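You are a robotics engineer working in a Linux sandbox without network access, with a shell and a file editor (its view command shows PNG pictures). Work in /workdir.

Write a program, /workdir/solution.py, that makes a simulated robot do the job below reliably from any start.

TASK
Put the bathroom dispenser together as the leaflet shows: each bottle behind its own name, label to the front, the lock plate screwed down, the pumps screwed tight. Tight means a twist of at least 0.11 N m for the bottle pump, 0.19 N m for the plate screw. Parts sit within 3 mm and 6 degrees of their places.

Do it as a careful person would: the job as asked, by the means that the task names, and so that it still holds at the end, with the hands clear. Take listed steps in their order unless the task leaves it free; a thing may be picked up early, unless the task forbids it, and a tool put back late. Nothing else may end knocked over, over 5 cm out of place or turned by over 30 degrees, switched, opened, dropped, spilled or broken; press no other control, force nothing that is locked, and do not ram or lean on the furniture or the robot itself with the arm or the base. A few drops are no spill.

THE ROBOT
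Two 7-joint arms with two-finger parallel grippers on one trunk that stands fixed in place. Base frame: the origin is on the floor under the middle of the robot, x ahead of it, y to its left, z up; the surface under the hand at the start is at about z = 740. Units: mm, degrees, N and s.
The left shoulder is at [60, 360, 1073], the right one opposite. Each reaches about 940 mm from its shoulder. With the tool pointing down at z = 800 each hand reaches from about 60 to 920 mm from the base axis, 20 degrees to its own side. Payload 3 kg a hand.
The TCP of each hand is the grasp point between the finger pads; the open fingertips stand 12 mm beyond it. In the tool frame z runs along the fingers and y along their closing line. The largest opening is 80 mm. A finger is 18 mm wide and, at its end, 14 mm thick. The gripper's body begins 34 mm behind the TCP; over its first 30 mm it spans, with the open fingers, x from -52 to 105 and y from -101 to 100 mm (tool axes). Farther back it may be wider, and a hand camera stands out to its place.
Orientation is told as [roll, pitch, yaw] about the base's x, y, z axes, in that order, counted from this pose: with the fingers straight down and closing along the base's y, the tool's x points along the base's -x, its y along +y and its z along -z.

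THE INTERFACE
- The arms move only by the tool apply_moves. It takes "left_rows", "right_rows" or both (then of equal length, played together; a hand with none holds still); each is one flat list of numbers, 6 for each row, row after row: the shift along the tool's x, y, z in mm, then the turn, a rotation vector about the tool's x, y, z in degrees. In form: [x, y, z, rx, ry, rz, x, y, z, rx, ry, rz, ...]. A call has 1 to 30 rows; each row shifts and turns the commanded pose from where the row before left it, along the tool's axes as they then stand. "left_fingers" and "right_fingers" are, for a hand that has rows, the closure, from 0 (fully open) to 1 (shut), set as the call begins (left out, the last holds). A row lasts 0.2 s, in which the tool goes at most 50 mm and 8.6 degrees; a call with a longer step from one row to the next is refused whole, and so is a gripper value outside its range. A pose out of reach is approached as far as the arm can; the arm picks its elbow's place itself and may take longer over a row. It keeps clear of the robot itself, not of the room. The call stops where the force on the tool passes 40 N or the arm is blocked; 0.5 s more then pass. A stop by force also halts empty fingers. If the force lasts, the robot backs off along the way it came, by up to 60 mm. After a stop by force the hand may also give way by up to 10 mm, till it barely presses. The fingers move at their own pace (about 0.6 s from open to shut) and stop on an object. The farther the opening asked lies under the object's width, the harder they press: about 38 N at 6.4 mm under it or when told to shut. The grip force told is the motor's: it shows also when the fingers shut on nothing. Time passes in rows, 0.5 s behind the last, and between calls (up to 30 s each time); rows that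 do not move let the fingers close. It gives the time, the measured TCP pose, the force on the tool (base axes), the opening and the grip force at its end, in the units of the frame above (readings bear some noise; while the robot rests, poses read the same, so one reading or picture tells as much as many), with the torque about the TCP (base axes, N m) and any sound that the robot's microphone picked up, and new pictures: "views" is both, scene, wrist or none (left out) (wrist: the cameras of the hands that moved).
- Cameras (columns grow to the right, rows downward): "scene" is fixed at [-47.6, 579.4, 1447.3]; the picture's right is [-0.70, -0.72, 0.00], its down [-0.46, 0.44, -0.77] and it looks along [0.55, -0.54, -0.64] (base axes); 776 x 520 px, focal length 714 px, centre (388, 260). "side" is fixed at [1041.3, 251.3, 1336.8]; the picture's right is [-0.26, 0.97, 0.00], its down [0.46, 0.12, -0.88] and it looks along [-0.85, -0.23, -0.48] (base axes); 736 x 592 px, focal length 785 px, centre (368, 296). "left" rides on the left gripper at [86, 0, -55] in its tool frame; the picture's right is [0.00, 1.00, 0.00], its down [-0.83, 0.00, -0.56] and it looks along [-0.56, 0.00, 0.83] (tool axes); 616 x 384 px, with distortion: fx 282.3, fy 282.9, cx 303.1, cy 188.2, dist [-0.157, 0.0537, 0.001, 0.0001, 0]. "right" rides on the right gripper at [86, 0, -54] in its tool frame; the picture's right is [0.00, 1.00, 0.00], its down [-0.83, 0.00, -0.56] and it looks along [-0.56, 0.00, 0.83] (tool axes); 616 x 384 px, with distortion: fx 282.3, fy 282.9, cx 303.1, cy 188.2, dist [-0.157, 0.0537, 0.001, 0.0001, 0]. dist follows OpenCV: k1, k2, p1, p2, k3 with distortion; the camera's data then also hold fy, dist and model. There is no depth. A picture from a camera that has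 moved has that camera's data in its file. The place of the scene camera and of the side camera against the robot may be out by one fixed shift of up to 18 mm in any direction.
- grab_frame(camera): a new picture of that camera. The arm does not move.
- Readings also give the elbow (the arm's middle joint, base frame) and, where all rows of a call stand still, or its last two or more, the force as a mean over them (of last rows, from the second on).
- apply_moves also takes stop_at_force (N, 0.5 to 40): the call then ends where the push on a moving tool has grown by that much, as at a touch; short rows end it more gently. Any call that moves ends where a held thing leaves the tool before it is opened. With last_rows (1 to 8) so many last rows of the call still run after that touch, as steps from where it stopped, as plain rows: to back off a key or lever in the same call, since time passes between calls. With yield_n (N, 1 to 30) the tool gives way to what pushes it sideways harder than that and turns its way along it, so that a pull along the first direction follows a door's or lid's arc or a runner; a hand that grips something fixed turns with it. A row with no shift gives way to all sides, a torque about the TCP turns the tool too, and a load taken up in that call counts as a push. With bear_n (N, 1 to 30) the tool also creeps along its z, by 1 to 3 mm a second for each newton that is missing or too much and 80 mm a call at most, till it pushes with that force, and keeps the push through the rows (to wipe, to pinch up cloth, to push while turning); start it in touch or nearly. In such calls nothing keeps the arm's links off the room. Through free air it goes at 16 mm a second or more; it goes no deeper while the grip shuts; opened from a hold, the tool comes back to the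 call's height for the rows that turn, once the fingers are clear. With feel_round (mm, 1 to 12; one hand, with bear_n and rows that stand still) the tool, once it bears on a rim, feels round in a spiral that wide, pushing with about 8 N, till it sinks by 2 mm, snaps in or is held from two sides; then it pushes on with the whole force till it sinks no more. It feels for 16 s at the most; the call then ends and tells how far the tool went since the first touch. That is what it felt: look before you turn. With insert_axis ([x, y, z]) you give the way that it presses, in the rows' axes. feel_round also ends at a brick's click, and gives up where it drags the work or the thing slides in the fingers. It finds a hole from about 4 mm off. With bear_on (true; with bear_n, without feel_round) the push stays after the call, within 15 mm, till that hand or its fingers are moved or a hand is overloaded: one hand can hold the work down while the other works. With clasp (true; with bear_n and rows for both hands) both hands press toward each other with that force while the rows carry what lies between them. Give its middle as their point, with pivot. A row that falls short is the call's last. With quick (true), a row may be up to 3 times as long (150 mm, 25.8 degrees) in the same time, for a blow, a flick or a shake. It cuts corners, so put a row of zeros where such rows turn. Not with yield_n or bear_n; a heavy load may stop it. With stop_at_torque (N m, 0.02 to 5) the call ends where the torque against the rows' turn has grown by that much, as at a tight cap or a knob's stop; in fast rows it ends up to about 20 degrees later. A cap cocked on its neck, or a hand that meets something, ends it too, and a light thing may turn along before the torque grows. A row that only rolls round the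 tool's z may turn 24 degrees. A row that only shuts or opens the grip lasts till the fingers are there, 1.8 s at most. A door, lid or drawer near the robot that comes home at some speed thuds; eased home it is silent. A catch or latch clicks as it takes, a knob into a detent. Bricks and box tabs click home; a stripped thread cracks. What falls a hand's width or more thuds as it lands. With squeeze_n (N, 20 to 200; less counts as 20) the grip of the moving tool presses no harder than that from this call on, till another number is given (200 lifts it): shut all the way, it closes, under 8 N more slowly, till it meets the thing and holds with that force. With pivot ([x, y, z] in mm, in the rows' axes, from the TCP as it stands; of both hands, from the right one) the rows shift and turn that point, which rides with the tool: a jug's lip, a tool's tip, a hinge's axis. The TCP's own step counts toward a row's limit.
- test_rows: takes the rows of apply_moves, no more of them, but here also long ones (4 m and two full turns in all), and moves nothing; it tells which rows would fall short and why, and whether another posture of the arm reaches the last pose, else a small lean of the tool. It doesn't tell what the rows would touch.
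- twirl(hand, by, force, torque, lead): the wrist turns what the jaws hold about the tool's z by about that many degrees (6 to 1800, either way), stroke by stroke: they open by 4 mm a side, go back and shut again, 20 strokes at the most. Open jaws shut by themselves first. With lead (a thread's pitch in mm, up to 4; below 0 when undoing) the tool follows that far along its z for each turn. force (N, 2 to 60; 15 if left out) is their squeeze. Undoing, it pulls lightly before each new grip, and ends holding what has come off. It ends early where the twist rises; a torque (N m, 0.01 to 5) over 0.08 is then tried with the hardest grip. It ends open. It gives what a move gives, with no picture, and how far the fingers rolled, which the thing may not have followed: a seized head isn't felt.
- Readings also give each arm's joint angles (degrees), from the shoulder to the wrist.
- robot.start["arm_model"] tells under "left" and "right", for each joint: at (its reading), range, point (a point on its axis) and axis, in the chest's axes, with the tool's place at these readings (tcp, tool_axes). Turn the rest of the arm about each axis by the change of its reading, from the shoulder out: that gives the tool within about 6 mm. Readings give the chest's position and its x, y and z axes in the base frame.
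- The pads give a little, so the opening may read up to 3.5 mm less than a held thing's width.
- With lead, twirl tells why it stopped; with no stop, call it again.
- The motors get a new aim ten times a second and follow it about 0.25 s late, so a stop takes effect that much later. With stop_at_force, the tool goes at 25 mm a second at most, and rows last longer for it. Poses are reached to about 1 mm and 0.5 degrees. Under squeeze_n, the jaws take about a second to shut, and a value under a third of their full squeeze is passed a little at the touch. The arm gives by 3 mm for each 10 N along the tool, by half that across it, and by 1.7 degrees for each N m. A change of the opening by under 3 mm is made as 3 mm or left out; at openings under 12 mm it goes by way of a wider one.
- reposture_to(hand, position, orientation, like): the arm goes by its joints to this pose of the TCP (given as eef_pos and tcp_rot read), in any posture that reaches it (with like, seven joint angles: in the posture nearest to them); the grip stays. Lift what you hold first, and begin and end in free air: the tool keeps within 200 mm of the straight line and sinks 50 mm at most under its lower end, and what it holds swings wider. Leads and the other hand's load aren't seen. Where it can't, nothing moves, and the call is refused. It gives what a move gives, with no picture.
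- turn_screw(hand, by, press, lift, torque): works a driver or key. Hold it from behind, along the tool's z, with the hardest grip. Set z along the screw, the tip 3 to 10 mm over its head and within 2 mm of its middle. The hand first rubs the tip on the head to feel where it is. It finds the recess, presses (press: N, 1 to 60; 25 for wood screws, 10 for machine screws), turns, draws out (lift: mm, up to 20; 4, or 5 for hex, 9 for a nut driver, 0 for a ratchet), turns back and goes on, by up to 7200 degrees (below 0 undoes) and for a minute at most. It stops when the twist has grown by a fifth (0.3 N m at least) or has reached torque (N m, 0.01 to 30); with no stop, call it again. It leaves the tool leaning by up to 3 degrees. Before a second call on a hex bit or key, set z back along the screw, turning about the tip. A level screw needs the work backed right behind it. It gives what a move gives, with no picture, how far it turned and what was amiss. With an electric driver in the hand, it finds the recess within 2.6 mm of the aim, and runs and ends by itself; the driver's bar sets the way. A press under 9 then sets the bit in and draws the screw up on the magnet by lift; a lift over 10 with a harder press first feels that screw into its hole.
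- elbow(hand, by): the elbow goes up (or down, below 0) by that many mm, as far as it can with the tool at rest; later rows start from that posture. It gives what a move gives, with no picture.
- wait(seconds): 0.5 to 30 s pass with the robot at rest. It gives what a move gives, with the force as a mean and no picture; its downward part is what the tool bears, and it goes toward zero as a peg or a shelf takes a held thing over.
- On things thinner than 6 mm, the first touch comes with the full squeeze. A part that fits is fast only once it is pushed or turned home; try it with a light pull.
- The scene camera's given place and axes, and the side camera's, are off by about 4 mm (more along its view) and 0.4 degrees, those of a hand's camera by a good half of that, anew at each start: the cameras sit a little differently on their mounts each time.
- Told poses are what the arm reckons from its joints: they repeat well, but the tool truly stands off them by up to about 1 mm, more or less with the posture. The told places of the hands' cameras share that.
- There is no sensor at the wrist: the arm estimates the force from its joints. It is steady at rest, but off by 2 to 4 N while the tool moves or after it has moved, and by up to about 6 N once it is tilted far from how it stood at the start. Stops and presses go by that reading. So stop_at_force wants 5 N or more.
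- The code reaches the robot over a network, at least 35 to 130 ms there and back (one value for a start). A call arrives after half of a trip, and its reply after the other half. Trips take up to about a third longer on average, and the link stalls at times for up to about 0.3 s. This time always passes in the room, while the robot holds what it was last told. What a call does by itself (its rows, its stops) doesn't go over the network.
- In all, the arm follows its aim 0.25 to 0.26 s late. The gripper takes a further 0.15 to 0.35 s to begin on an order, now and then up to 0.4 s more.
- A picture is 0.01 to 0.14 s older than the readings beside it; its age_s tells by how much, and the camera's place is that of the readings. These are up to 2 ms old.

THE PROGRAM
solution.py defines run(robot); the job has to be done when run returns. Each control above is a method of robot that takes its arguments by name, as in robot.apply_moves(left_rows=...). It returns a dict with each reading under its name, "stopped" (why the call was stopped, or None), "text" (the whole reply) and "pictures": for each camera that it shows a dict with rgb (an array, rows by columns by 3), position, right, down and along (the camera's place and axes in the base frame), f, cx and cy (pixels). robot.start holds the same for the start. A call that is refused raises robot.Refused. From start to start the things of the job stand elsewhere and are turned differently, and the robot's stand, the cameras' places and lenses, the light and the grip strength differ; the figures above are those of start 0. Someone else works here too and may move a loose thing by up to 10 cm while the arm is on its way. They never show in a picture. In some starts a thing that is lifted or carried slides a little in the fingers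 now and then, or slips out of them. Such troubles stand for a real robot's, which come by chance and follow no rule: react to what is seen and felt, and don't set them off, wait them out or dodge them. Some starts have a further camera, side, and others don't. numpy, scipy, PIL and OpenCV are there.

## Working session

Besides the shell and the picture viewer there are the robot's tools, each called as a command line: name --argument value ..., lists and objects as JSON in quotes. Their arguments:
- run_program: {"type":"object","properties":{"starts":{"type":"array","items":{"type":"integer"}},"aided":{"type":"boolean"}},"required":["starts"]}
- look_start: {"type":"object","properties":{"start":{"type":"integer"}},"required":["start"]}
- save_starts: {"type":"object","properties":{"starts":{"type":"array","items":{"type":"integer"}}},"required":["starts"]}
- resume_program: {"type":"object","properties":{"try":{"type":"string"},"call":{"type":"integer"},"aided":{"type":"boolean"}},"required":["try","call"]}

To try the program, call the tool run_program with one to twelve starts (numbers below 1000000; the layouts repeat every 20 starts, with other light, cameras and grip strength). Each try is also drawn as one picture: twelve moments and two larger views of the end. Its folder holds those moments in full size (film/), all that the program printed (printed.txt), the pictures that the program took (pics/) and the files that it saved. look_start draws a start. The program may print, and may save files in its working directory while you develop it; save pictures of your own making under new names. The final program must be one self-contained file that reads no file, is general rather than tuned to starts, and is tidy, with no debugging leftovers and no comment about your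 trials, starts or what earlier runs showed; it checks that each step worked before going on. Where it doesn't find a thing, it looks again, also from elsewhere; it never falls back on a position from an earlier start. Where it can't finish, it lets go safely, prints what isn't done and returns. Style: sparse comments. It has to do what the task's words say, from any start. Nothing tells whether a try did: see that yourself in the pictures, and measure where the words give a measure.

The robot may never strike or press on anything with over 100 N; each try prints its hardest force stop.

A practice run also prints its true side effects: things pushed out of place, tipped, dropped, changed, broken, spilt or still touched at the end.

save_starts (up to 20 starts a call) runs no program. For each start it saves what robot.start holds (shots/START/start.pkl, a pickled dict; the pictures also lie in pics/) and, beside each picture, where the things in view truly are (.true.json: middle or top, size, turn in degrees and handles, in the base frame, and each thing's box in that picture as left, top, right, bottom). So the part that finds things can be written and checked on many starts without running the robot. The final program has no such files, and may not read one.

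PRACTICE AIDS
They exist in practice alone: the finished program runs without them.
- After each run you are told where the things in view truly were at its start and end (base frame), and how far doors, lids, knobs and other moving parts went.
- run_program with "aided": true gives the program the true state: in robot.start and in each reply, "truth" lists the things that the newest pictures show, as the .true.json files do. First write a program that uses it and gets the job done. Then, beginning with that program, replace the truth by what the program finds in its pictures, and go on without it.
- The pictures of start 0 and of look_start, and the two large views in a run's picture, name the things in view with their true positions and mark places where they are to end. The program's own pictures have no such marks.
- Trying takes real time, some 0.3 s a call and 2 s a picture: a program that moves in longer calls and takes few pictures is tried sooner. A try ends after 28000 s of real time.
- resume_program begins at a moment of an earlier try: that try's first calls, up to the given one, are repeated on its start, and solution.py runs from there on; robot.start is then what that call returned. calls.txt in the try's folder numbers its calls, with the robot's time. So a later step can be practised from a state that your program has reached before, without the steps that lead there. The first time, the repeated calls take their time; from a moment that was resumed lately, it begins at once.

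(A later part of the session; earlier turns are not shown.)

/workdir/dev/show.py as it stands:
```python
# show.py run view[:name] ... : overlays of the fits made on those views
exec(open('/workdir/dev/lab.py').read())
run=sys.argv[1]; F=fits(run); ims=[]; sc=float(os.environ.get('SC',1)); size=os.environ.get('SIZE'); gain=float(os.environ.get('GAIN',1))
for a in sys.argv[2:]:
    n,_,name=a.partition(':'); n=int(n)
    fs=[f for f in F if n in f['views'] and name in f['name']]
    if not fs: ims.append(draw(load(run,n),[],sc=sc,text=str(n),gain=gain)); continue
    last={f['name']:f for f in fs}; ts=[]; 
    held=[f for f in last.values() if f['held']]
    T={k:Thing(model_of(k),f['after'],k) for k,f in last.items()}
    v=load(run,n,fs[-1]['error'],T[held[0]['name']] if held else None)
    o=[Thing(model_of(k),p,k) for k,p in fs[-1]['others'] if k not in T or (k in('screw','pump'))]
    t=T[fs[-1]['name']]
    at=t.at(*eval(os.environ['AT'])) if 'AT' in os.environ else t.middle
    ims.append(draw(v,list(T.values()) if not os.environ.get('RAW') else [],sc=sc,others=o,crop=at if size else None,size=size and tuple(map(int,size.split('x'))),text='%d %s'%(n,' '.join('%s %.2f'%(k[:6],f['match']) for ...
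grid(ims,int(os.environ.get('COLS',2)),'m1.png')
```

```bash
cd /workdir; cat dev/src/e_hands.py
```

```text
# ---------------------------------------------------------------- hands in the scene

PARKED, APART = 540.0, 270.0
ACROSS = PARKED - APART
SHUT = 1.6


@lru_cache(None)
def leaning(lean, half):
    return spin(Y * (90 + lean)) @ spin(Z * half)


def fingertips_at(point, R):
    """The tool's pose that has the lowest edge of the fingers at a point."""
    ends = FINGER_ENDS @ R.T
    return point - ends[ends[:, 2] < ends[:, 2].min() + 1].mean(0), R


class Scene:
    """The things on the board, as last seen."""

    def __init__(self):
        self.floor = TABLE_HEIGHT + BOARD_THICKNESS
        self.board = Thing(BOARD, upright((470, 0, self.floor)), "board", False)
        self.things = []
        self.fixtures = self.add(FIXTURES, "stands", self.board)
        self.leaflet = self.add(LEAFLET, "leaflet", self.board)

    def add(self, model, name, carrier=None):
        self.things.append(Thing(model, upright((0, 0, 0)), name, False, carrier))
        return self.things[-1]

    def resting(self, *but):
        return [thing for thing in self.things if thing.found and not thing.held and thing not in but]

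    @property
    def ceiling(self):
        tops = [thing.corners[:, 2].max() for thing in self.resting(self.leaflet)]
        return max([self.floor + POCKET_FLOOR + BOTTLE_HEIGHT, *tops]) + 22

    def on_board(self, points, margin=0.0):
        return np.all(np.abs(carry(inverse(self.board.pose), points)[:, :2]) < BOARD_HALF + margin, axis=1)

    def over_ground(self, points):
        """How far the lowest point is above the board, or above the table beside it."""
        return (points[:, 2] - self.floor + BOARD_THICKNESS * ~self.on_board(points, 8)).min()

    def obstacles(self, *but):
        return Obstacles(self.resting(*but))

    def backdrop(self):
        """The leaflet, which is the only obstacle that stands taller than the ceiling."""
        return Obstacles([self.leaflet] if self.leaflet.found else [])

    def way_down(self, model, tool, obstacles):
        """The least gap round a hand on its way down to a pose."""
        gap = Obstacles.FAR * (self.over_ground(carry(tool, model.corners)) > 0)
        for height in (4, 15, 35, 70):
            if gap > 2:
                gap = min(gap, obstacles.clearance(model, drawn(tool, height)))
        return gap

    def across(self, thing, side):
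        """The grasps at one station of a fallen thing."""
        rolled = spin(Z * thing.roll)
        for lean, half in itertools.product(side.leans, (0, 180)):
            R = rolled @ leaning(lean, half)
            p = Z * side.station - R[:, 2] * side.back
            p += thing.R[2] * max(0, 0.6 - self.over_ground(carry(compose(thing.pose, (p, R)), FINGER_ENDS)))
            yield Grasp((p, R), side.opening, side.width, abs(lean) / 40, True)

    def grasps(self, thing):
        if thing.tipped:
            return [grasp for side in thing.model.sides for grasp in self.across(thing, side)]
        return thing.model.grasps

    def snatches(self, thing):
        """Grasps that start beside or askew of a hemmed-in thing, which the fingers then drag into line."""
        obstacles, cloud, grasps = self.obstacles(thing), carry(thing.pose, thing.model.cloud), []
        aside, ends = unit(np.cross(Z, thing.R[:, 2])), thing.model.corners[:, 2]
        stations = np.arange(ends.min(), ends.max() + 2, 6)
        for station, skew, offset in itertools.product(stations, range(-40, 41, 10), range(-30, 31, 10)):
            pivot, ghosts = thing.at(0, 0, station), []
            for share in (0.5, 1):
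                S = spin(Z * skew * share)
                ghosts.append(Thing(thing.model, (pivot + share * offset * aside + S @ (thing.p - pivot), S @ thing.R)))
            if all(obstacles.clearance(thing.model, raised(ghost.pose, 5)) > 0 for ghost in ghosts) or not (skew or offset):
                for grasp in self.across(ghosts[1], Side(station, 0, 0, (0, 20, -20, 40, -40), 4)):
                    tool = compose(ghosts[1].pose, grasp.pose)
                    x, y, z = carry(inverse(tool), cloud).T
                    opening = 10 * int(np.abs(y[np.abs(x) < 14]).max(initial=0) / 5 + 2)
                    at_end = station > ends.max() - 20 or station < ends.min() + 5
                    cost = grasp.cost + (abs(skew) + abs(offset)) / 40 + at_end
                    if opening <= 80 and all(np.any((np.abs(x - pad) < 3.5) & (z < FINGERTIP - 3)) for pad in (-3.5, 3.5)):
                        grasps.append(grasp._replace(opening=opening, cost=cost, start=compose(inverse(thing.pose), tool)))
        return grasps

    def pinches(self, screw):
        """Ways to pick a lying screw up anyhow. The fingers turn it into line as they shut."""
        point = at_height(screw.middle, screw.corners[:, 2].min() + 0.8)
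        grasps = []
        for skew, half, lean in itertools.product((0, 25, -25, 50, -50), (0, 180), (0, 30, -30, 50, -50)):
            pose = compose(inverse(screw.pose), fingertips_at(point, pointing(heading(screw.R[:, 2]) + half + skew, lean)))
            grasps.append(Grasp(pose, 20 + abs(skew) // 4, 0, abs(skew) / 25 + abs(lean) / 30, True, pose))
        return grasps

    def centred(self, thing, grasp, obstacles):
        """A snatch, begun a little to one side where the hand has more room."""
        (p, R), model, itself = grip_on(thing, grasp), gripper(grasp.opening), Obstacles([thing])
        nudges = sorted(itertools.product((-4, -2, 0, 2, 4), repeat=3), key=norm)
        tool = max(((p + (x, y, 0), spin(Z * 1.2 * yaw) @ R) for x, y, yaw in nudges),
                   key=lambda tool: min(10, self.way_down(model, tool, obstacles), 3 * itself.clearance(model, tool)))
        return grasp._replace(start=compose(inverse(thing.pose), tool))

    def refit(self, thing, views, reaches=NEAR):
        """Fits a thing in the ways that it can have moved where it is, with no more play than it needs."""
        if thing.model is SCREW and not thing.carrier:
            return fit_area(thing, views, self.resting(thing))
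        tries, frame = [(thing.pose, FLAT if thing.fallen else thing.model.standing)], LEVEL
        if thing.held:
            hand = thing.carrier
            plays = thing.model.in_hand if views[0].lens is hand.lens else [IN_OTHER_HAND]
            slid = [(thing.p + slide * hand.pose[1] @ hand.slideway, thing.R) for slide in (6, 12)]
            tries = [(thing.pose, play) for play in plays] + [(pose, plays[-1]) for pose in slid]
            frame = hand.pose[1] @ spin(Y * heading(thing.local[1][::-2, 2]))
        best = -np.inf, None, 0
        for start, play in tries:
            if best[0] < SURE_MATCH:
                thing.pose = start
                if fit(thing, views, self.resting(), play, frame, reaches) > best[0] + 0.1:
                    best = thing.match, thing.pose, thing.support
        thing.pose = best[1]
        for thing.pose in thing.doubles if 0.35 < best[0] < 0.92 else ():
            if fit(thing, views, self.resting(), FLAT, LEVEL, reaches) > best[0] + 0.06 and thing.support > best[2]:
                best = thing.match, thing.pose, thing.support
        thing.match, thing.pose, thing.support = best
        return thing.match

    def shows(self, thing, views, within=np.inf):
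        """Whether the views show a thing about where it should be. If so, its pose is refined."""
        if thing.held and not thing.model.in_hand:
            return True
        before = thing.pose
        near = self.refit(thing, views), thing.pose
        if thing.match < SURE_MATCH:
            thing.pose = before
            if self.refit(thing, views, WIDE) < near[0] + 0.1 * (near[0] > GOOD_MATCH):
                thing.match, thing.pose = near
        if thing.match > GOOD_MATCH and (thing.held or norm(thing.p - before[0]) < within):
            return True
        thing.pose = before
        return False


class Obstacles:
    FAR = 30.0

    def __init__(self, things):
        self.cloud = np.vstack([np.zeros((0, 3))] + [carry(thing.pose, thing.model.cloud) for thing in things])

    def distance(self, point):
        return np.linalg.norm(self.cloud - point, axis=1).min(initial=np.inf)

    def clearance(self, model, pose):
        """The gap round a model at a pose."""
        local, gap = carry(inverse(pose), self.cloud), self.FAR
        local = local[np.all((local > model.corners.min(0) - gap) & (local < model.corners.max(0) + gap), axis=1)]
        for solid in model.solids:
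            near = np.all((local > solid.corners.min(0) - gap) & (local < solid.corners.max(0) + gap), axis=1)
            gap = solid.distance(local[near]).min(initial=gap)
            if gap < 0:
                break
        return gap


def grip_on(thing, grasp):
    """The tool's pose as the fingers begin to shut."""
    return compose(thing.pose, grasp.start or grasp.pose)


class Hand(Arm):
    """An arm with its camera and its load, which keeps clear of the scene."""

    def __init__(self, link, name, scene):
        super().__init__(link, name)
        self.scene, self.other = scene, None
        self.lens = Lens(link.now["pictures"][name], self.pose)
        self.load, self.grasp, self.misses = None, None, []

    @property
    def body(self):
        return Thing(gripper(round(self.width)), self.pose)

    def parts(self, tool):
        """The hand and its load with the tool at a pose."""
        load = [Thing(self.load.model, compose(tool, self.load.local))] if self.load else []
        return [Thing(gripper(round(self.width)), tool), *load]

    def height(self, tool):
        """How far hand and load are above the board."""
        return min(part.corners[:, 2].min() for part in self.parts(tool)) - self.scene.floor

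    def above(self, pose, extra=0.0):
        """The pose, raised till hand and load are over everything on the board."""
        return raised(pose, max(0, self.scene.ceiling + extra - self.scene.floor - self.height(pose)))

    def from_other(self, pose):
        """How far the wrist is from the other arm's shoulder."""
        return norm((backed(pose, WRIST_BACK)[0] - self.other.shoulder)[:2])

    def leeway(self, goals):
        """The least room, up to what is enough, that the joints and the other arm leave on the way through these poses."""
        way = self.way(goals, 40, 20)
        return min(6, self.room(way).min(), min(map(self.from_other, way)) / 5 - 50)

    def reach(self, pose, opening=None):
        if not self.load and self.wound > 95:
            self.park()
        self.travel(pose, opening)
        self.raise_elbow()

    def travel(self, pose, opening):
        """Up, across and down to a pose. The hand turns where the arm has room for it, and rises near the leaflet."""
        if -self.side * pose[0][1] > ACROSS:
            self.other.park(pose[0][1])
        leaflet, start, goal = self.scene.backdrop(), self.above(self.aim), self.above(pose)
        bend = max([], [(start[0], goal[1])], [(goal[0], start[1])], key=lambda bend: self.leeway([start, *bend, goal]))
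        for extra in range(0, 161, 20):
            goals = [self.above(end, extra) for end in (start, *bend, goal)]
            parts = [part for tool in self.way(goals, 40, 20) for part in self.parts(tool)]
            if all(part.corners[:, 2].min() > self.scene.ceiling - 8 and leaflet.clearance(part.model, part.pose) > 8
                   for part in parts):
                break
        goals = goals[norm(goals[0][0] - self.aim[0]) < 2:] + [pose] * (norm(goals[-1][0] - pose[0]) > 0.1)
        if opening is not None and abs(opening - self.width) > 3:
            self.go(*goals[:1])
            self.go(*goals[1:] or goals, opening=opening)
        else:
            self.go(*goals)
        self.feel_load()

    def is_clear(self, start, goal, obstacles):
        """Whether hand and load pass from one pose to the other with room to spare."""
        way = self.way([start, goal], 20, 12)[::-1]
        if not all(self.height(tool) > 10 and self.from_other(tool) > 235
                   and all(obstacles.clearance(part.model, part.pose) > 11 for part in self.parts(tool)) for tool in way):
            return False
        _, room, knuckles = self.postures(way)
        return room.min() > 3 and min(map(obstacles.distance, knuckles)) > WRIST_RADIUS

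    def low_ways(self, pose):
        """Ways to a pose that begin low down and rise on the way; first those from which the load would fall least."""
        scene, ends = self.scene, (self.aim, pose)
        heights, top = [self.height(end) for end in ends], scene.ceiling - scene.floor
        corners = np.vstack([ring(pose[0], radius, 12) for radius in (70, 120, 180)])
        corners = [self.aim[0], pose[0], *corners[scene.on_board(corners, -50)]]
        ways = []
        for low, corner, turned in itertools.product((14, 30, 48, 66, 95, 125), corners, (0, 1)):
            for high in {max(top, heights[1]), max(low, heights[1], top * (heights[1] > 100))}:
                stops = (self.aim[0], 0, max(low, heights[0])), (corner, turned, low), (corner, 1, high), (pose[0], 1, high)
                way = [(at_height(p, ends[end][0][2] + level - heights[end]), ends[end][1]) for p, end, level in stops]
                levels = [heights[0], *(level for _, _, level in stops), heights[1]]
                lengths = [norm(b[0] - a[0]) for a, b in itertools.pairwise([self.aim, *way, pose])]
                ways.append((np.convolve(levels, (1, 1), "valid") @ lengths + 60 * sum(lengths), way))
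        return [way for _, way in sorted(ways, key=lambda entry: entry[0])]

    def bring(self, pose):
        """Like `reach`, but round things rather than over them."""
        if -self.side * pose[0][1] > ACROSS:
            self.other.park(pose[0][1])
        obstacles, known = self.scene.obstacles(), {}

        def clear(start, goal):
            key = np.round(np.vstack([*start, *goal]), 2).tobytes()
            if key not in known:
                known[key] = self.is_clear(start, goal, obstacles)
            return known[key]

        for way in self.low_ways(pose) if self.height(self.aim) < 130 else ():
            if clear(way[0], way[0]) and all(clear(*leg) for leg in itertools.pairwise(way)):
                self.go(*way, pose, step=22.0)
                return self.feel_load()
        self.reach(pose)

    def parking(self, y=0.0):
        """A pose that leaves room for the other hand, where it is and at this y. A load stays over the board."""
        if not self.load:
            out = max(ACROSS, self.side * y, self.side * self.other.aim[0][1]) + APART
            return vec(400, self.side * out, 1090), pointing(0)
        spot = np.maximum(self.scene.board.at(-30, self.side * 250, 0), (420, -np.inf, 0))
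        turns = [spin(Z * yaw) @ self.aim[1] for yaw in sorted(range(-180, 180, 30), key=abs)]
        poses = [self.above((spot, R)) for R in turns if self.side * R[1, 2] < 0.2]
        return poses[np.argmax(self.room(poses) > 8)]

    def park(self, y=0.0):
< truncated lines 298-312 >
...d self.from_other((p, R)) > 235
                    and from_own > 265 and R[2, 2] < 0.3 and R[2, 0] > -0.9 and missed < 2):
                gap = self.scene.way_down(gripper(grasp.opening), (p, R), obstacles)
                if gap > 2:
                    fair[i] = (ramp(across, 0, ACROSS) + 1.5 * (across > ACROSS) + 3 * ramp(-from_own, -310, -265)
                               + 4 * ramp(-gap, -10, -2) + 2 * missed)
        if fair:
            ends, top = [poses[i] for i in fair], self.scene.ceiling + 110
            joints, rooms, knuckles = self.postures(ends + [(at_height(p, max(p[2] + 30, top)), R) for p, R in ends])
            for i, q, room, knuckle in zip(fair, joints, rooms.reshape(2, -1).min(0), knuckles):
                gap = obstacles.distance(knuckle) - WRIST_RADIUS
                if room > 3 and gap > 0:
                    costs[i] = fair[i] + 1.5 * ramp(-room, -18, -3) + 4 * ramp(-gap, -25, 0) + 1.5 * ramp(-q[5], -25, -5)
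        return costs

    # looking

    def in_the_way(self, tool):
        moving = {self.other.body: self.other.pose}
        if self.other.load:
            moving[self.other.load] = self.other.load.pose
        if self.load:
            moving[self.load] = compose(tool, self.load.local)
        return moving

    def view(self):
        self.play([STILL], views="wrist")
        return View(self.link.now["pictures"][self.name], self.lens, self.pose, self.width, self.in_the_way(self.pose))

    def view_from(self, pose):
        """A view from a pose, or from as near to it as the arm reaches."""
        inward = unit(at_height(self.shoulder, pose[0][2]) - pose[0])
        poses = [(pose[0] + inward * distance, pose[1]) for distance in range(0, 241, 20)]
        self.reach(poses[np.argmax(self.room(poses) > 8)])
        return self.view()

    def viewpoint(self, at, distance, yaw, pitch=0.0, aside=0.0):
        R = pointing(yaw, pitch)
        ray = R @ spin(Y * -25) @ spin(X * aside) @ Z
        p = at - ray * distance - R @ self.lens.mount[0]
        return p + ray * (self.above((p, R))[0][2] - p[2]) / ray[2], R

    def look_at(self, points, subject=None, unlike=(), facing=None, distances=(200, 290), pitches=(0, 18, -14)):
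        """A view of the points, from the nearest place that shows most of them from a new side."""
        centre, others = points.mean(0), self.scene.resting()
        leans = [(0, 0), (0, 30), (0, -30)] if self.load else [(pitch, 0) for pitch in pitches]
        poses = [self.viewpoint(centre, distance, yaw, *lean)
                 for distance in distances for yaw in range(0, 360, 30) for lean in leans]
        leaflet, here, wrist = self.scene.backdrop(), self.aim[0], self.read("joint angles")[6]
        options = []
        for pose, room in zip(poses, self.room(poses)):
            if room > 8 and self.side * pose[0][1] > -ACROSS and norm((pose[0] - self.other.aim[0])[:2]) > 240:
                sight = Sight(self.lens, pose, self.width, self.in_the_way(pose))
                side = unit(sight.eye[0] - centre)
                cost = norm(pose[0] - here) / 3000 + abs(self.wrist_angle(*pose) - wrist) / 2000
                cost += norm(sight.eye[0] - centre) / 1000 + ramp(-room, -28, -8) / 4
                cost += max([ramp(side @ unit(view.eye[0] - centre), 0.7, 1) / 2 for view in unlike], default=0)
                behind = points + (points - sight.eye[0]) * (points[:, 2:] - self.scene.floor) / (sight.eye[0] - points)[:, 2:]
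                cost += 0.3 * np.mean(~self.scene.on_board(behind))
                cost += 0 if facing is None else ramp(-side @ facing, -0.55, -0.2)
                options.append((cost, sight))
        best, chosen = np.inf, None
        for cost, sight in sorted(options, key=lambda option: option[0]):
            if cost < best and all(leaflet.clearance(part.model, part.pose) > 20 for part in self.parts(sight.hand.pose)):
                cost += 1 - sight.sees(points, others, subject).mean()
                if cost < best:
                    best, chosen = cost, sight.hand.pose
        if chosen is None and max(distances) < 400:
            return self.look_at(points, subject, unlike, facing, (200, 300, 400))
        if chosen is None:
            raise Trouble(f"the {self.name} hand can't look there")
        self.reach(chosen)
        return self.view()

    def check(self, thing, view=None):
        """Refines a thing's pose from where the hand is. A doubt that another look has cleared is not raised twice."""
        view, (p, R), match = view or self.view(), thing.pose, thing.match
        in_view = view.sees(thing.marks, self.scene.resting(), thing).mean() > 0.3
        if in_view and not self.scene.shows(thing, [view], 25):
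            thing.match = match
            if thing.doubted is None or norm(thing.doubted - thing.local[0]) > 3:
                thing.doubted = thing.local[0]
                thing.phantoms += [thing.middle] * (thing.carrier is None)
                raise Trouble(f"the {thing.name} is not where it was")
        if not thing.held and thing.match < min(SURE_MATCH, match - 0.2) and norm(thing.p - p) < 5:
            thing.match, thing.pose = match, (p, R)
        if R[:, 2] @ thing.R[:, 2] < 0:
            raise Trouble(f"the {thing.name} lies the other way round")

    # handling

    @property
    def hold(self):
        """The grasp as it is now."""
        return self.grasp._replace(pose=inverse(self.load.local))

    @property
    def load_slid(self):
        return abs(self.width - self.grasp.width) > 3 or self.width < SHUT

    @property
    def slideway(self):
        """The way in which a load slides between the pads, in the tool's frame."""
        return unit(-self.pose[1][2] * (1, 0, 1) + 0.01 * Z)

    def feel_load(self):
        if self.load and self.load_slid:
            raise Trouble(f"the {self.load.name} slipped in the fingers")

    def span(self, local):
        """How wide the load is between the pads, at this pose in the tool's frame."""
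        x, y, z = carry(local, self.load.model.cloud).T
        between = y[(np.abs(x) < 9.5) & (z > -8) & (z < FINGERTIP)]
        return np.ptp(between) if len(between) else 0.0

    def find_load(self):
        """Finds the load again where it has slid in the fingers. If they now hold another part of it, the grasp is rough."""
        thing, views, slid = self.load, [self.view()], self.load_slid
        if not slid and self.scene.shows(thing, views):
            return
        (p, R), down, step = thing.local, self.slideway, min(6, np.ptp(thing.model.corners[:, 2]) / 8)
        slides = [n * step for n in range(-1, 11) if abs(self.span((p + n * step * down, R)) - self.width - 1) < 4]
        likeliest = np.median(slides) if slid and slides else 0
        best = 0, 0, (p + likeliest * down, R)
        for reaches, guesses in ((NEAR, itertools.product((0, -1, 1), slides[:5] or [0], (0, -8, 8, -16, 16, -26, 26))),
                                 (WIDE, itertools.product([0], step * np.arange(-1, 5), range(-120, 49, 8)))):
            for x, slide, tilt in guesses if best[1] < 0.6 else ():
                thing.local = spin(Y * tilt) @ (p + slide * down) + step * x * X, spin(Y * tilt) @ R
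                match = fit(thing, views, self.scene.resting(), SLID, self.pose[1], reaches)
                match -= min(0.12, 0.03 * norm([x, (slide - likeliest) / step, tilt / 10]))
                if match > GOOD_MATCH and thing.support > 55 and match + thing.support / 300 > best[0]:
                    best = match + thing.support / 300, match, thing.local
        thing.local, thing.doubted = best[2], None
        rough = self.grasp.rough or slid and thing.model is not DRIVER or norm(rotvec_of(R.T @ thing.local[1])) > 30
        self.grasp = self.hold._replace(width=self.width, rough=rough)

    def is_caught(self):
        """Whether a light pull shows that the load hangs in a thread."""
        thing, start = self.load, self.aim
        if (thing.model not in (SCREW, PUMP) or thing.p[2] < self.scene.floor + POST_HEIGHT
                or self.scene.obstacles().clearance(thing.model, thing.pose) > 5):
            return False
        self.play([STILL] * 3)
        before = self.read("wrist_force")[2]
        self.play(self.rows([raised(start, 6)], 3.0) + [STILL] * 3)
        caught = self.read("wrist_force")[2] < np.clip(before, -1, 2) - 5
        if caught:
            self.play(self.rows([start], 3.0))
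        return caught

    def unthread(self):
        """Turns the load back till it is free. Returns whether it is."""
        for _ in range(4):
            if not self.is_caught():
                return True
            p, R = self.load.pose
            self.play(self.rows([self.holding_at((p, spin(Z * 35) @ R))], 10.0))
        return False

    def rise(self, extra):
        """Goes up till it is this far over everything. Returns whether it got there."""
        for _ in range(12):
            top = self.above(self.aim, extra)
            if top[0][2] < self.aim[0][2] + 5:
                return True
            if self.strained:
                self.hoist(min(30, top[0][2] - self.aim[0][2]))
            elif self.play(self.rows([top], 15.0)) and not self.strained:
                break
        return False

    def retreat(self):
        """Leaves whatever it was at, into free air, in the usual posture."""
        self.play([STILL] * 3)
        if self.load and (self.grip(0) < SHUT or not self.unthread()):
            self.load.found = False
            self.leave(None)
        if not self.load:
            self.grip(min(80, self.width + 18))
            meeting = self.other.load and norm(self.other.pose[0] - self.pose[0]) < 220
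            self.play(self.rows([backed(self.aim, 100 if meeting else 20)], 8.0))
        with suppress(Trouble):
            if self.rise(30) and (self.strained or self.wound > 60) and self.rise(60):
                self.unwind(*self.above(self.aim, 100) if self.load else self.parking())
        self.strained = False
        if not self.load:
            self.grip(80)

    def close_on(self, thing, grasp):
        off = self.pose[1].T @ (grip_on(thing, grasp)[0] - self.pose[0])
        width = self.grip(0, thing.model.squeeze)
        if not (SHUT < width < grasp.opening - 5 if grasp.start else grasp.width - 4.5 < width < grasp.width + 2):
            self.grip(grasp.opening)
            thing.found = thing.held or thing.model is not SCREW
            raise Trouble(f"the {thing.name} was not gripped well")
        p, R = inverse(grasp.pose)
        thing.carrier, thing.local = self, (p + off * (1, 0, 1), R)
        self.load, self.grasp = thing, grasp._replace(width=width)

    def pick(self, thing, grasp):
        def over():
            return drawn(grip_on(thing, grasp), drop)

        drop = thing.corners[:, 2].max() + 24 - grip_on(thing, grasp)[0][2]
        self.misses.append(grip_on(thing, grasp))
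        self.reach(self.above(over()), grasp.opening)
        self.check(thing)
        self.go(over())
        self.check(thing)
        self.settle(over())
        if self.sink(grip_on(thing, grasp)) and self.pose[0][2] > grip_on(thing, grasp)[0][2] + 1.5:
            raise Trouble(f"the fingers met something on their way to the {thing.name}")
        self.close_on(thing, grasp)
        self.misses.pop()
        if not self.unthread():
            raise Trouble(f"the {thing.name} hangs in its thread")
        self.shift(Z * 14, step=7.0)
        self.feel_load()

    def push(self, thing, start, way):
        """Pushes a thing along with the shut fingers."""
        over = drawn(start, thing.corners[:, 2].max() + 25 - start[0][2])
        self.misses.append(start)
        self.other.park()
        self.reach(self.above(over), 0)
        self.check(thing)
        self.go(over)
        self.settle(over)
        if self.sink(raised(start, 6)) or self.sink(start, 6, 1.5) and self.pose[0][2] > start[0][2] + 3:
            raise Trouble(f"the fingers met something on their way to the {thing.name}")
        level = max(start[0][2], self.pose[0][2] + 0.4)
        self.sink((at_height(start[0] + way + 4 * unit(way), level), start[1]), 15)
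        thing.pose = thing.p + at_height(self.pose[0] - start[0], 0) - 4 * unit(way), thing.R
        self.go((self.aim[0] - 3 * unit(way), start[1]), drawn(self.aim, 20), step=8.0)
        self.go(self.above(self.aim))

    def holding_at(self, pose):
        """The tool's pose that puts the load at this pose."""
        return compose(pose, inverse(self.load.local))

    def easiest(self, seats):
        """The seat that the load is most easily put on."""
        poses = [raised(self.holding_at(seat.pose), 4 * self.grasp.rough) for seat in seats]
        costs = self.ease(poses, [self.grasp] * len(poses), self.scene.obstacles())
        if not np.isfinite(costs.min()):
            raise Trouble(f"the {self.name} hand can't put the {self.load.name} in its place")
        return seats[np.argmin(costs + [norm(rotvec_of(R.T @ self.aim[1])) / 1000 for _, R in poses])]

    def hover(self, seat, height):
        """Brings the load over a seat, looking at the load and at what it is to go on."""
        self.other.park()
        self.bring(raised(self.holding_at(seat.pose), height + 10))
        for _ in range(2):
            view = self.view()
            self.check(self.load, view)
            if seat.carrier in self.scene.things and not self.scene.shows(seat.carrier, [view], 25):
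                self.check(seat.carrier.carrier or seat.carrier, view)
            self.settle(raised(self.holding_at(seat.pose), height), self.load.local[0])

    def lower(self, pose, force=8.0):
        """Lowers the load till it rests. Returns how far it stays above the pose."""
        tool = self.holding_at(pose)
        if self.aim[0][2] < tool[0][2] + 16 or not self.sink(raised(tool, 4), force):
            self.sink(raised(tool, -9), force, 1.5)
        self.feel_load()
        return self.load.p[2] - pose[0][2]

    def lower_in(self, pose, slack=2.0, depth=5.0):
        """Lowers the load into its place, feeling round for the opening where it stands on a rim."""
        gap, before = self.lower(pose), np.inf
        while slack < gap < before - 2:
            self.play([STILL] * 2, bear_n=6, feel_round=4, insert_axis=(self.aim[1].T @ -Z).tolist())
            before, gap = gap, self.lower((at_height(self.load.p, pose[0][2]), self.load.R))
        if not -depth < gap <= slack:
            raise Trouble(f"the {self.load.name} does not come to rest in its place")

    def leave(self, onto):
        self.load.pass_to(onto)
        self.load = None

    def withdraw(self, opening):
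        self.grip(opening)
        self.go(backed(self.aim, 20), step=8.0)
        self.go(self.above(self.aim))

    def put_in(self, seat, height, slack=2.0):
        self.hover(seat, height)
        self.lower_in(seat.pose, slack)
        self.leave(seat.carrier)
        self.withdraw(self.grasp.opening)
```

```bash
cd /workdir; grep -n "fit pump" runs/072_start119/log.txt | head -24 | cut -c1-170; sed -n 654,700p runs/072_start119/log.txt | cut -c1-190; python dev/show.py 072_start119 175 176 177 178
```

```text
22:  35   fit pump       m0.74 v5,6,7 [ 457.7 -354.   862.7] yaw 0.0 tilt 0.0 d [-0.1 -0.5  0. ] 0.0  | err   0.2   1.0   0.2 tyaw 0 tilt 0
23:  35   fit pump       m0.78 v5,6,7 [ 588.1 -374.1  862.7] yaw 0.0 tilt 0.0 d [ 0.2 -0.6  0. ] 0.0  | err   0.6   0.9   0.2 tyaw 0 tilt 0
25:  35   fit pump       m0.74 v5,6,7 [ 457.7 -354.   862.7] yaw 0.0 tilt 0.0 d [-0.1 -0.5  0. ] 0.0  | err   0.2   1.0   0.2 tyaw 0 tilt 0
27:  35   fit pump       m0.09 v5,6,7 [ 495.8 -442.1  862.7] yaw 0.0 tilt 0.0 d [-2.   1.4  0. ] 0.0  | err -11.7 -39.1  59.2 tyaw 174 tilt 90
28:  35   fit pump       m0.79 v5,6,7 [ 539.  -412.1  766.2] yaw -6.3 tilt 90.0 d [-1.4 -1.8  0. ] 0.3  | err  -1.9 -10.6  -0.5 tyaw 174 tilt 90
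29:  35   fit pump       m0.93 v5,6,7 [ 538.9 -412.2  766.2] yaw -6.4 tilt 90.0 d [-1.5 -1.9  0. ] 0.4  | err  -0.7   1.1  -0.5 tyaw 174 tilt 90
798:1570   fit pump       m1.00 v160 [ 588.  -374.2  862.8] yaw 0.0 tilt 0.0 d [-0.3  0.9  0. ] 0.0  | err   0.5   0.8   0.3 tyaw 0 tilt 0
801:1577   fit pump       m0.93 v161,162 [ 588.1 -374.2  862.8] yaw 0.0 tilt 0.0 d [0.2 0.  0. ] 0.0  | err   0.6   0.8   0.3 tyaw 0 tilt 0
807:1584   fit pump       m0.95 v163 [ 587.9 -374.2  862.8] yaw -0.0 tilt 0.0 d [-0.3 -0.   0. ] 0.0  | err   0.4   0.8   0.3 tyaw 0 tilt 0
809:1585   fit pump       m0.95 v164 [ 588.1 -374.4  862.8] yaw -0.0 tilt 0.0 d [ 0.2 -0.1  0. ] 0.0  | err   0.6   0.6   0.3 tyaw 0 tilt 0
818:1597   fit pump       m0.70 v165 [ 610.4 -220.5 1024.1] yaw -0.2 tilt 0.1 d [ 0.   0.1 -0.2] 0.2 HELD | err  -0.0   0.5  -0.4 tyaw 0 tilt 0
822:1600   fit pump       m0.67 v166 [ 611.3 -220.8 1013.9] yaw 0.8 tilt 0.1 d [ 0.1 -0.1 -0.1] 0.1 HELD | err   0.9   1.1  -0.7 tyaw 1 tilt 0
832:1618   fit pump       m0.95 v167,168 [ 610.9 -220.2  905.3] yaw 0.3 tilt 0.0 d [-1.1 -0.1  0. ] 0.0  | err   0.4   0.8  -0.2 tyaw 1 tilt 0
837:1622   fit pump       m0.86 v169 [ 611.1 -220.   905.3] yaw 1.1 tilt 0.0 d [0.2 0.1 0. ] 0.0  | err   0.6   0.8  -0.2 tyaw 1 tilt 0
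844:1643   fit pump       m0.86 v170 [ 611.6 -220.2  903.8] yaw -178.6 tilt 0.0 d [ 0.5 -0.1  0. ] 0.0  | err   0.1   1.0   0.3 tyaw -179 tilt 0
851:1664   fit pump       m0.83 v171 [ 611.7 -219.9  902.3] yaw 1.0 tilt 0.0 d [0.1 0.2 0. ] 0.0  | err   0.2   1.0  -0.2 tyaw 1 tilt 0
858:1685   fit pump       m0.85 v172 [ 612.4 -220.5  900.8] yaw -179.3 tilt 0.0 d [ 0.7 -0.6  0. ] 0.0  | err  -0.1   0.6   0.3 tyaw -179 tilt 0
875:1718   fit pump       m0.61 v173,174 [ 611.4 -220.4  899.1] yaw -15.8 tilt 0.0 d [-1.   0.1  0. ] 0.0  | err   0.1   2.4  -0.4 tyaw -1 tilt 0
883:1722   fit pump       m0.38 v175 [ 457.  -354.   862.8] yaw 0.0 tilt 0.0 d [-0.9  1.1  0. ] 0.0  | err  -1.5   0.0 -11.7 tyaw -11 tilt 5
885:1727   fit pump       m0.26 v176 [ 456.4 -355.3  862.8] yaw 0.0 tilt 0.0 d [-1.5 -0.2  0. ] 0.0  | err  -2.1  -1.3 -11.7 tyaw -11 tilt 5
886:1727   fit pump       m0.42 v176 [ 449.6 -347.1  862.8] yaw 0.0 tilt 0.0 d [-8.3  8.   0. ] 0.0  | err  -8.9   6.9 -11.7 tyaw -11 tilt 5
891:1741   fit pump       m0.25 v177,178,179 [ 456.7 -354.1  862.8] yaw 0.0 tilt 0.0 d [-1.4  0.5  0. ] 0.0  | err  -1.8  -0.1 -11.7 tyaw -11 tilt 5
892:1741   fit pump       m0.28 v177,178,179 [ 319.5 -483.7  830.4] yaw 14.1 tilt 50.5 d [14.3  3.6  2.3] 32.8  | err -163.7 -130.8 -29.6 tyaw -11 tilt 5
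897:1766   fit pump       m0.24 v180,181,182 [ 455.7 -353.9  862.8] yaw 0.0 tilt 0.0 d [-2.3  0.7  0. ] 0.0  | err  -2.8   0.1 -11.7 tyaw -11 tilt 5
1258 ===== tighten the left screw call 739
1258 # tighten_screw  call 739
1258 # take_driver screw call 739
1264    >> heard: thud
1264    >> stopped in row 27 (right hand): the held thing left the tool; the commanded pose is now the measured one
1264 PRINT Could not tighten the left screw: the right arm was stopped: stopped in row 27 (right hand): the held thing left the tool; the commanded pose is now the measured one.
1274 # find holder call 749
1280  view 130 right [ 550.9 -153.   931.5] [0.1, -13.9, -0.1] q [ 12   6  11 139 -16  24  36] elb [ 166 -322 1379]
1280   fit holder     m0.98 v130 [ 611.4 -150.   749.8] yaw -0.1 tilt 0.0 d [ 0.  -0.1  0. ] 0.0  | err  -0.6   1.0   1.8 tyaw 0 tilt 0
1280 ===== tighten the left screw call 752
1280 # tighten_screw  call 752
1280 # take_driver screw call 752
1280 # find screwdriver call 752
1283  view 131 right [ 529.5 -148.9  964.2] [-0.2, 17.9, 0.2] q [  9  11  14 119   4  67  20] elb [ 195 -319 1367]
1287  view 132 right [ 538.5 -217.5  950.2] [0.2, -13.9, 120.3] q [  -4    4   17  133   16   49 -118] elb [ 162 -343 1383]
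1290  view 133 right [ 530.7 -149.5  964.4] [0.2, 0.0, -179.9] q [   2    3   22  132   -2   45 -154] elb [ 152 -326 1384]
1290 # spot screwdriver   call 758
1290   fit screwdrive m0.40 v131,132,133 [ 482.9 -262.8  766.6] yaw -88.3 tilt 92.8 d [0.3 2.1 0. ] 1.7  | err  -2.0 -108.6   0.6 tyaw 176 tilt 167
1290   fit screwdrive m0.44 v131,132,133 [ 485.7 -262.9  761.5] yaw -90.6 tilt 92.6 d [ 3.   2.  -5.1] 2.3  | err  -3.4 -108.8  -4.2 tyaw 176 tilt 167
1290   fit screwdrive m0.48 v131,132,133 [ 491.  -265.4  760. ] yaw -97.9 tilt 81.8 d [ 2.5 -0.9  8.4] 8.4  | err -10.9 -109.4  13.5 tyaw 176 tilt 167
1303  view 134 right [ 581.2 -150.3 1008.9] [0.2, 0.0, -180.0] q [   1    7   22  120   -3   54 -156] elb [ 173 -328 1378]
1307  view 135 right [ 527.8 -228.8  950.2] [-0.1, -14.1, 90.2] q [ -3  -1  16 140  22  40 -94] elb [ 135 -341 1390]
1310  view 136 right [ 474.7 -149.2 1008.9] [-0.2, -0.1, 0.1] q [ -3 -11  29 139   6  50  22] elb [  73 -320 1397]
1310 # spot screwdriver   call 764
1310   fit screwdrive m0.44 v134,135,136 [ 489.9 -268.3  766.6] yaw -97.0 tilt 92.8 d [5.8 0.6 0. ] 1.0  | err -10.5 -113.5   0.6 tyaw 176 tilt 167
1310   fit screwdrive m0.45 v134,135,136 [ 491.  -259.8  767.2] yaw -97.0 tilt 95.7 d [6.8 9.1 0.6] 3.2  | err  -9.4 -104.6  -4.0 tyaw 176 tilt 167
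1310   fit screwdrive m0.47 v134,135,136 [ 490.6 -265.6  759.8] yaw -98.5 tilt 83.1 d [7.7 3.9 8.2] 9.9  | err -12.4 -109.7  11.1 tyaw 176 tilt 167
1327  view 137 left [527.5 150.3 951. ] [0.1, -14.1, -90.2] q [-39   4  61 137  16  36 -81] elb [ 156  345 1385]
1331  view 138 left [560.5  69.8 964.6] [0.2, 0.2, 179.9] q [ -28   24   62  118  -27   53 -132] elb [ 241  374 1344]
1337  view 139 left [494.2  70.6 964.9] [0.0, -0.2, 0.2] q [ -7   5  41 131  -5  45  37] elb [ 155  317 1383]
1337 # spot screwdriver   call 771
1337   fit screwdrive m0.19 v137,138,139 [324.6 -58.8 766.6] yaw -92.8 tilt 92.8 d [-4.2 10.   0. ] 3.2  | err -168.4  95.4   0.6 tyaw 176 tilt 167
1337   fit screwdrive m0.34 v137,138,139 [368.1 -45.4 766.6] yaw -84.5 tilt 92.8 d [-4.5  7.5  0. ] 5.5  | err -110.1 109.1   0.6 tyaw 176 tilt 167
1337   fit screwdrive m0.55 v137,138,139 [323.  207.  766.6] yaw 92.8 tilt 92.8 d [14.1  1.2  0. ] 5.8  | err -170.0 564.8   0.6 tyaw 176 tilt 167
1352  view 140 right [ 559.  -369.   963.4] [-0.1, 18.1, 0.0] q [-10  10  10 121  -2  68   1] elb [ 193 -370 1371]
1356  view 141 right [ 527.7 -448.8  949.7] [-0.2, -14.0, 90.1] q [ -21    0    6  138   19   47 -118] elb [ 140 -380 1389]
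1360  view 142 right [ 639.1 -370.2  989.3] [0.2, -14.0, 179.8] q [ -18   19   19  104   -6   72 -176] elb [ 236 -389 1347]
1360 # spot screwdriver   call 778
1360   fit screwdrive m0.73 v140,141,142 [ 481.4 -358.2  766.6] yaw 86.4 tilt 92.8 d [-2.9 -4.6  0. ] 0.6  | err  -0.2  -0.5   0.6 tyaw 176 tilt 167
1363  view 143 right [ 553.2 -290.4  931.8] [-0.2, -13.9, 179.9] q [ -15   10   23  126   -2   58 -170] elb [ 196 -363 1370]
1363   fit screwdrive m0.61 v143 [ 482.5 -358.9  766.6] yaw 88.2 tilt 92.8 d [ 1.1 -0.7  0. ] 1.9  | err  -2.3  -1.0   0.6 tyaw 176 tilt 167
1363 # fetch screwdriver  call 780
1363   plan screwdriver None 0.0s
1363 # shift screwdriver  call 780
1363 # pick screwdriver  call 780
1397  view 144 right [ 475.8 -195.   932. ] [0.1, 22.8, 98.1] q [ -2   0  30 140 -28  51 -50] elb [ 134 -321 1389]
1397   fit screwdrive m0.79 v144 [ 480.8 -359.   766.6] yaw 85.7 tilt 92.8 d [-1.7 -0.1  0. ] 2.5  | err   0.5  -1.4   0.6 tyaw 176 tilt 167
```

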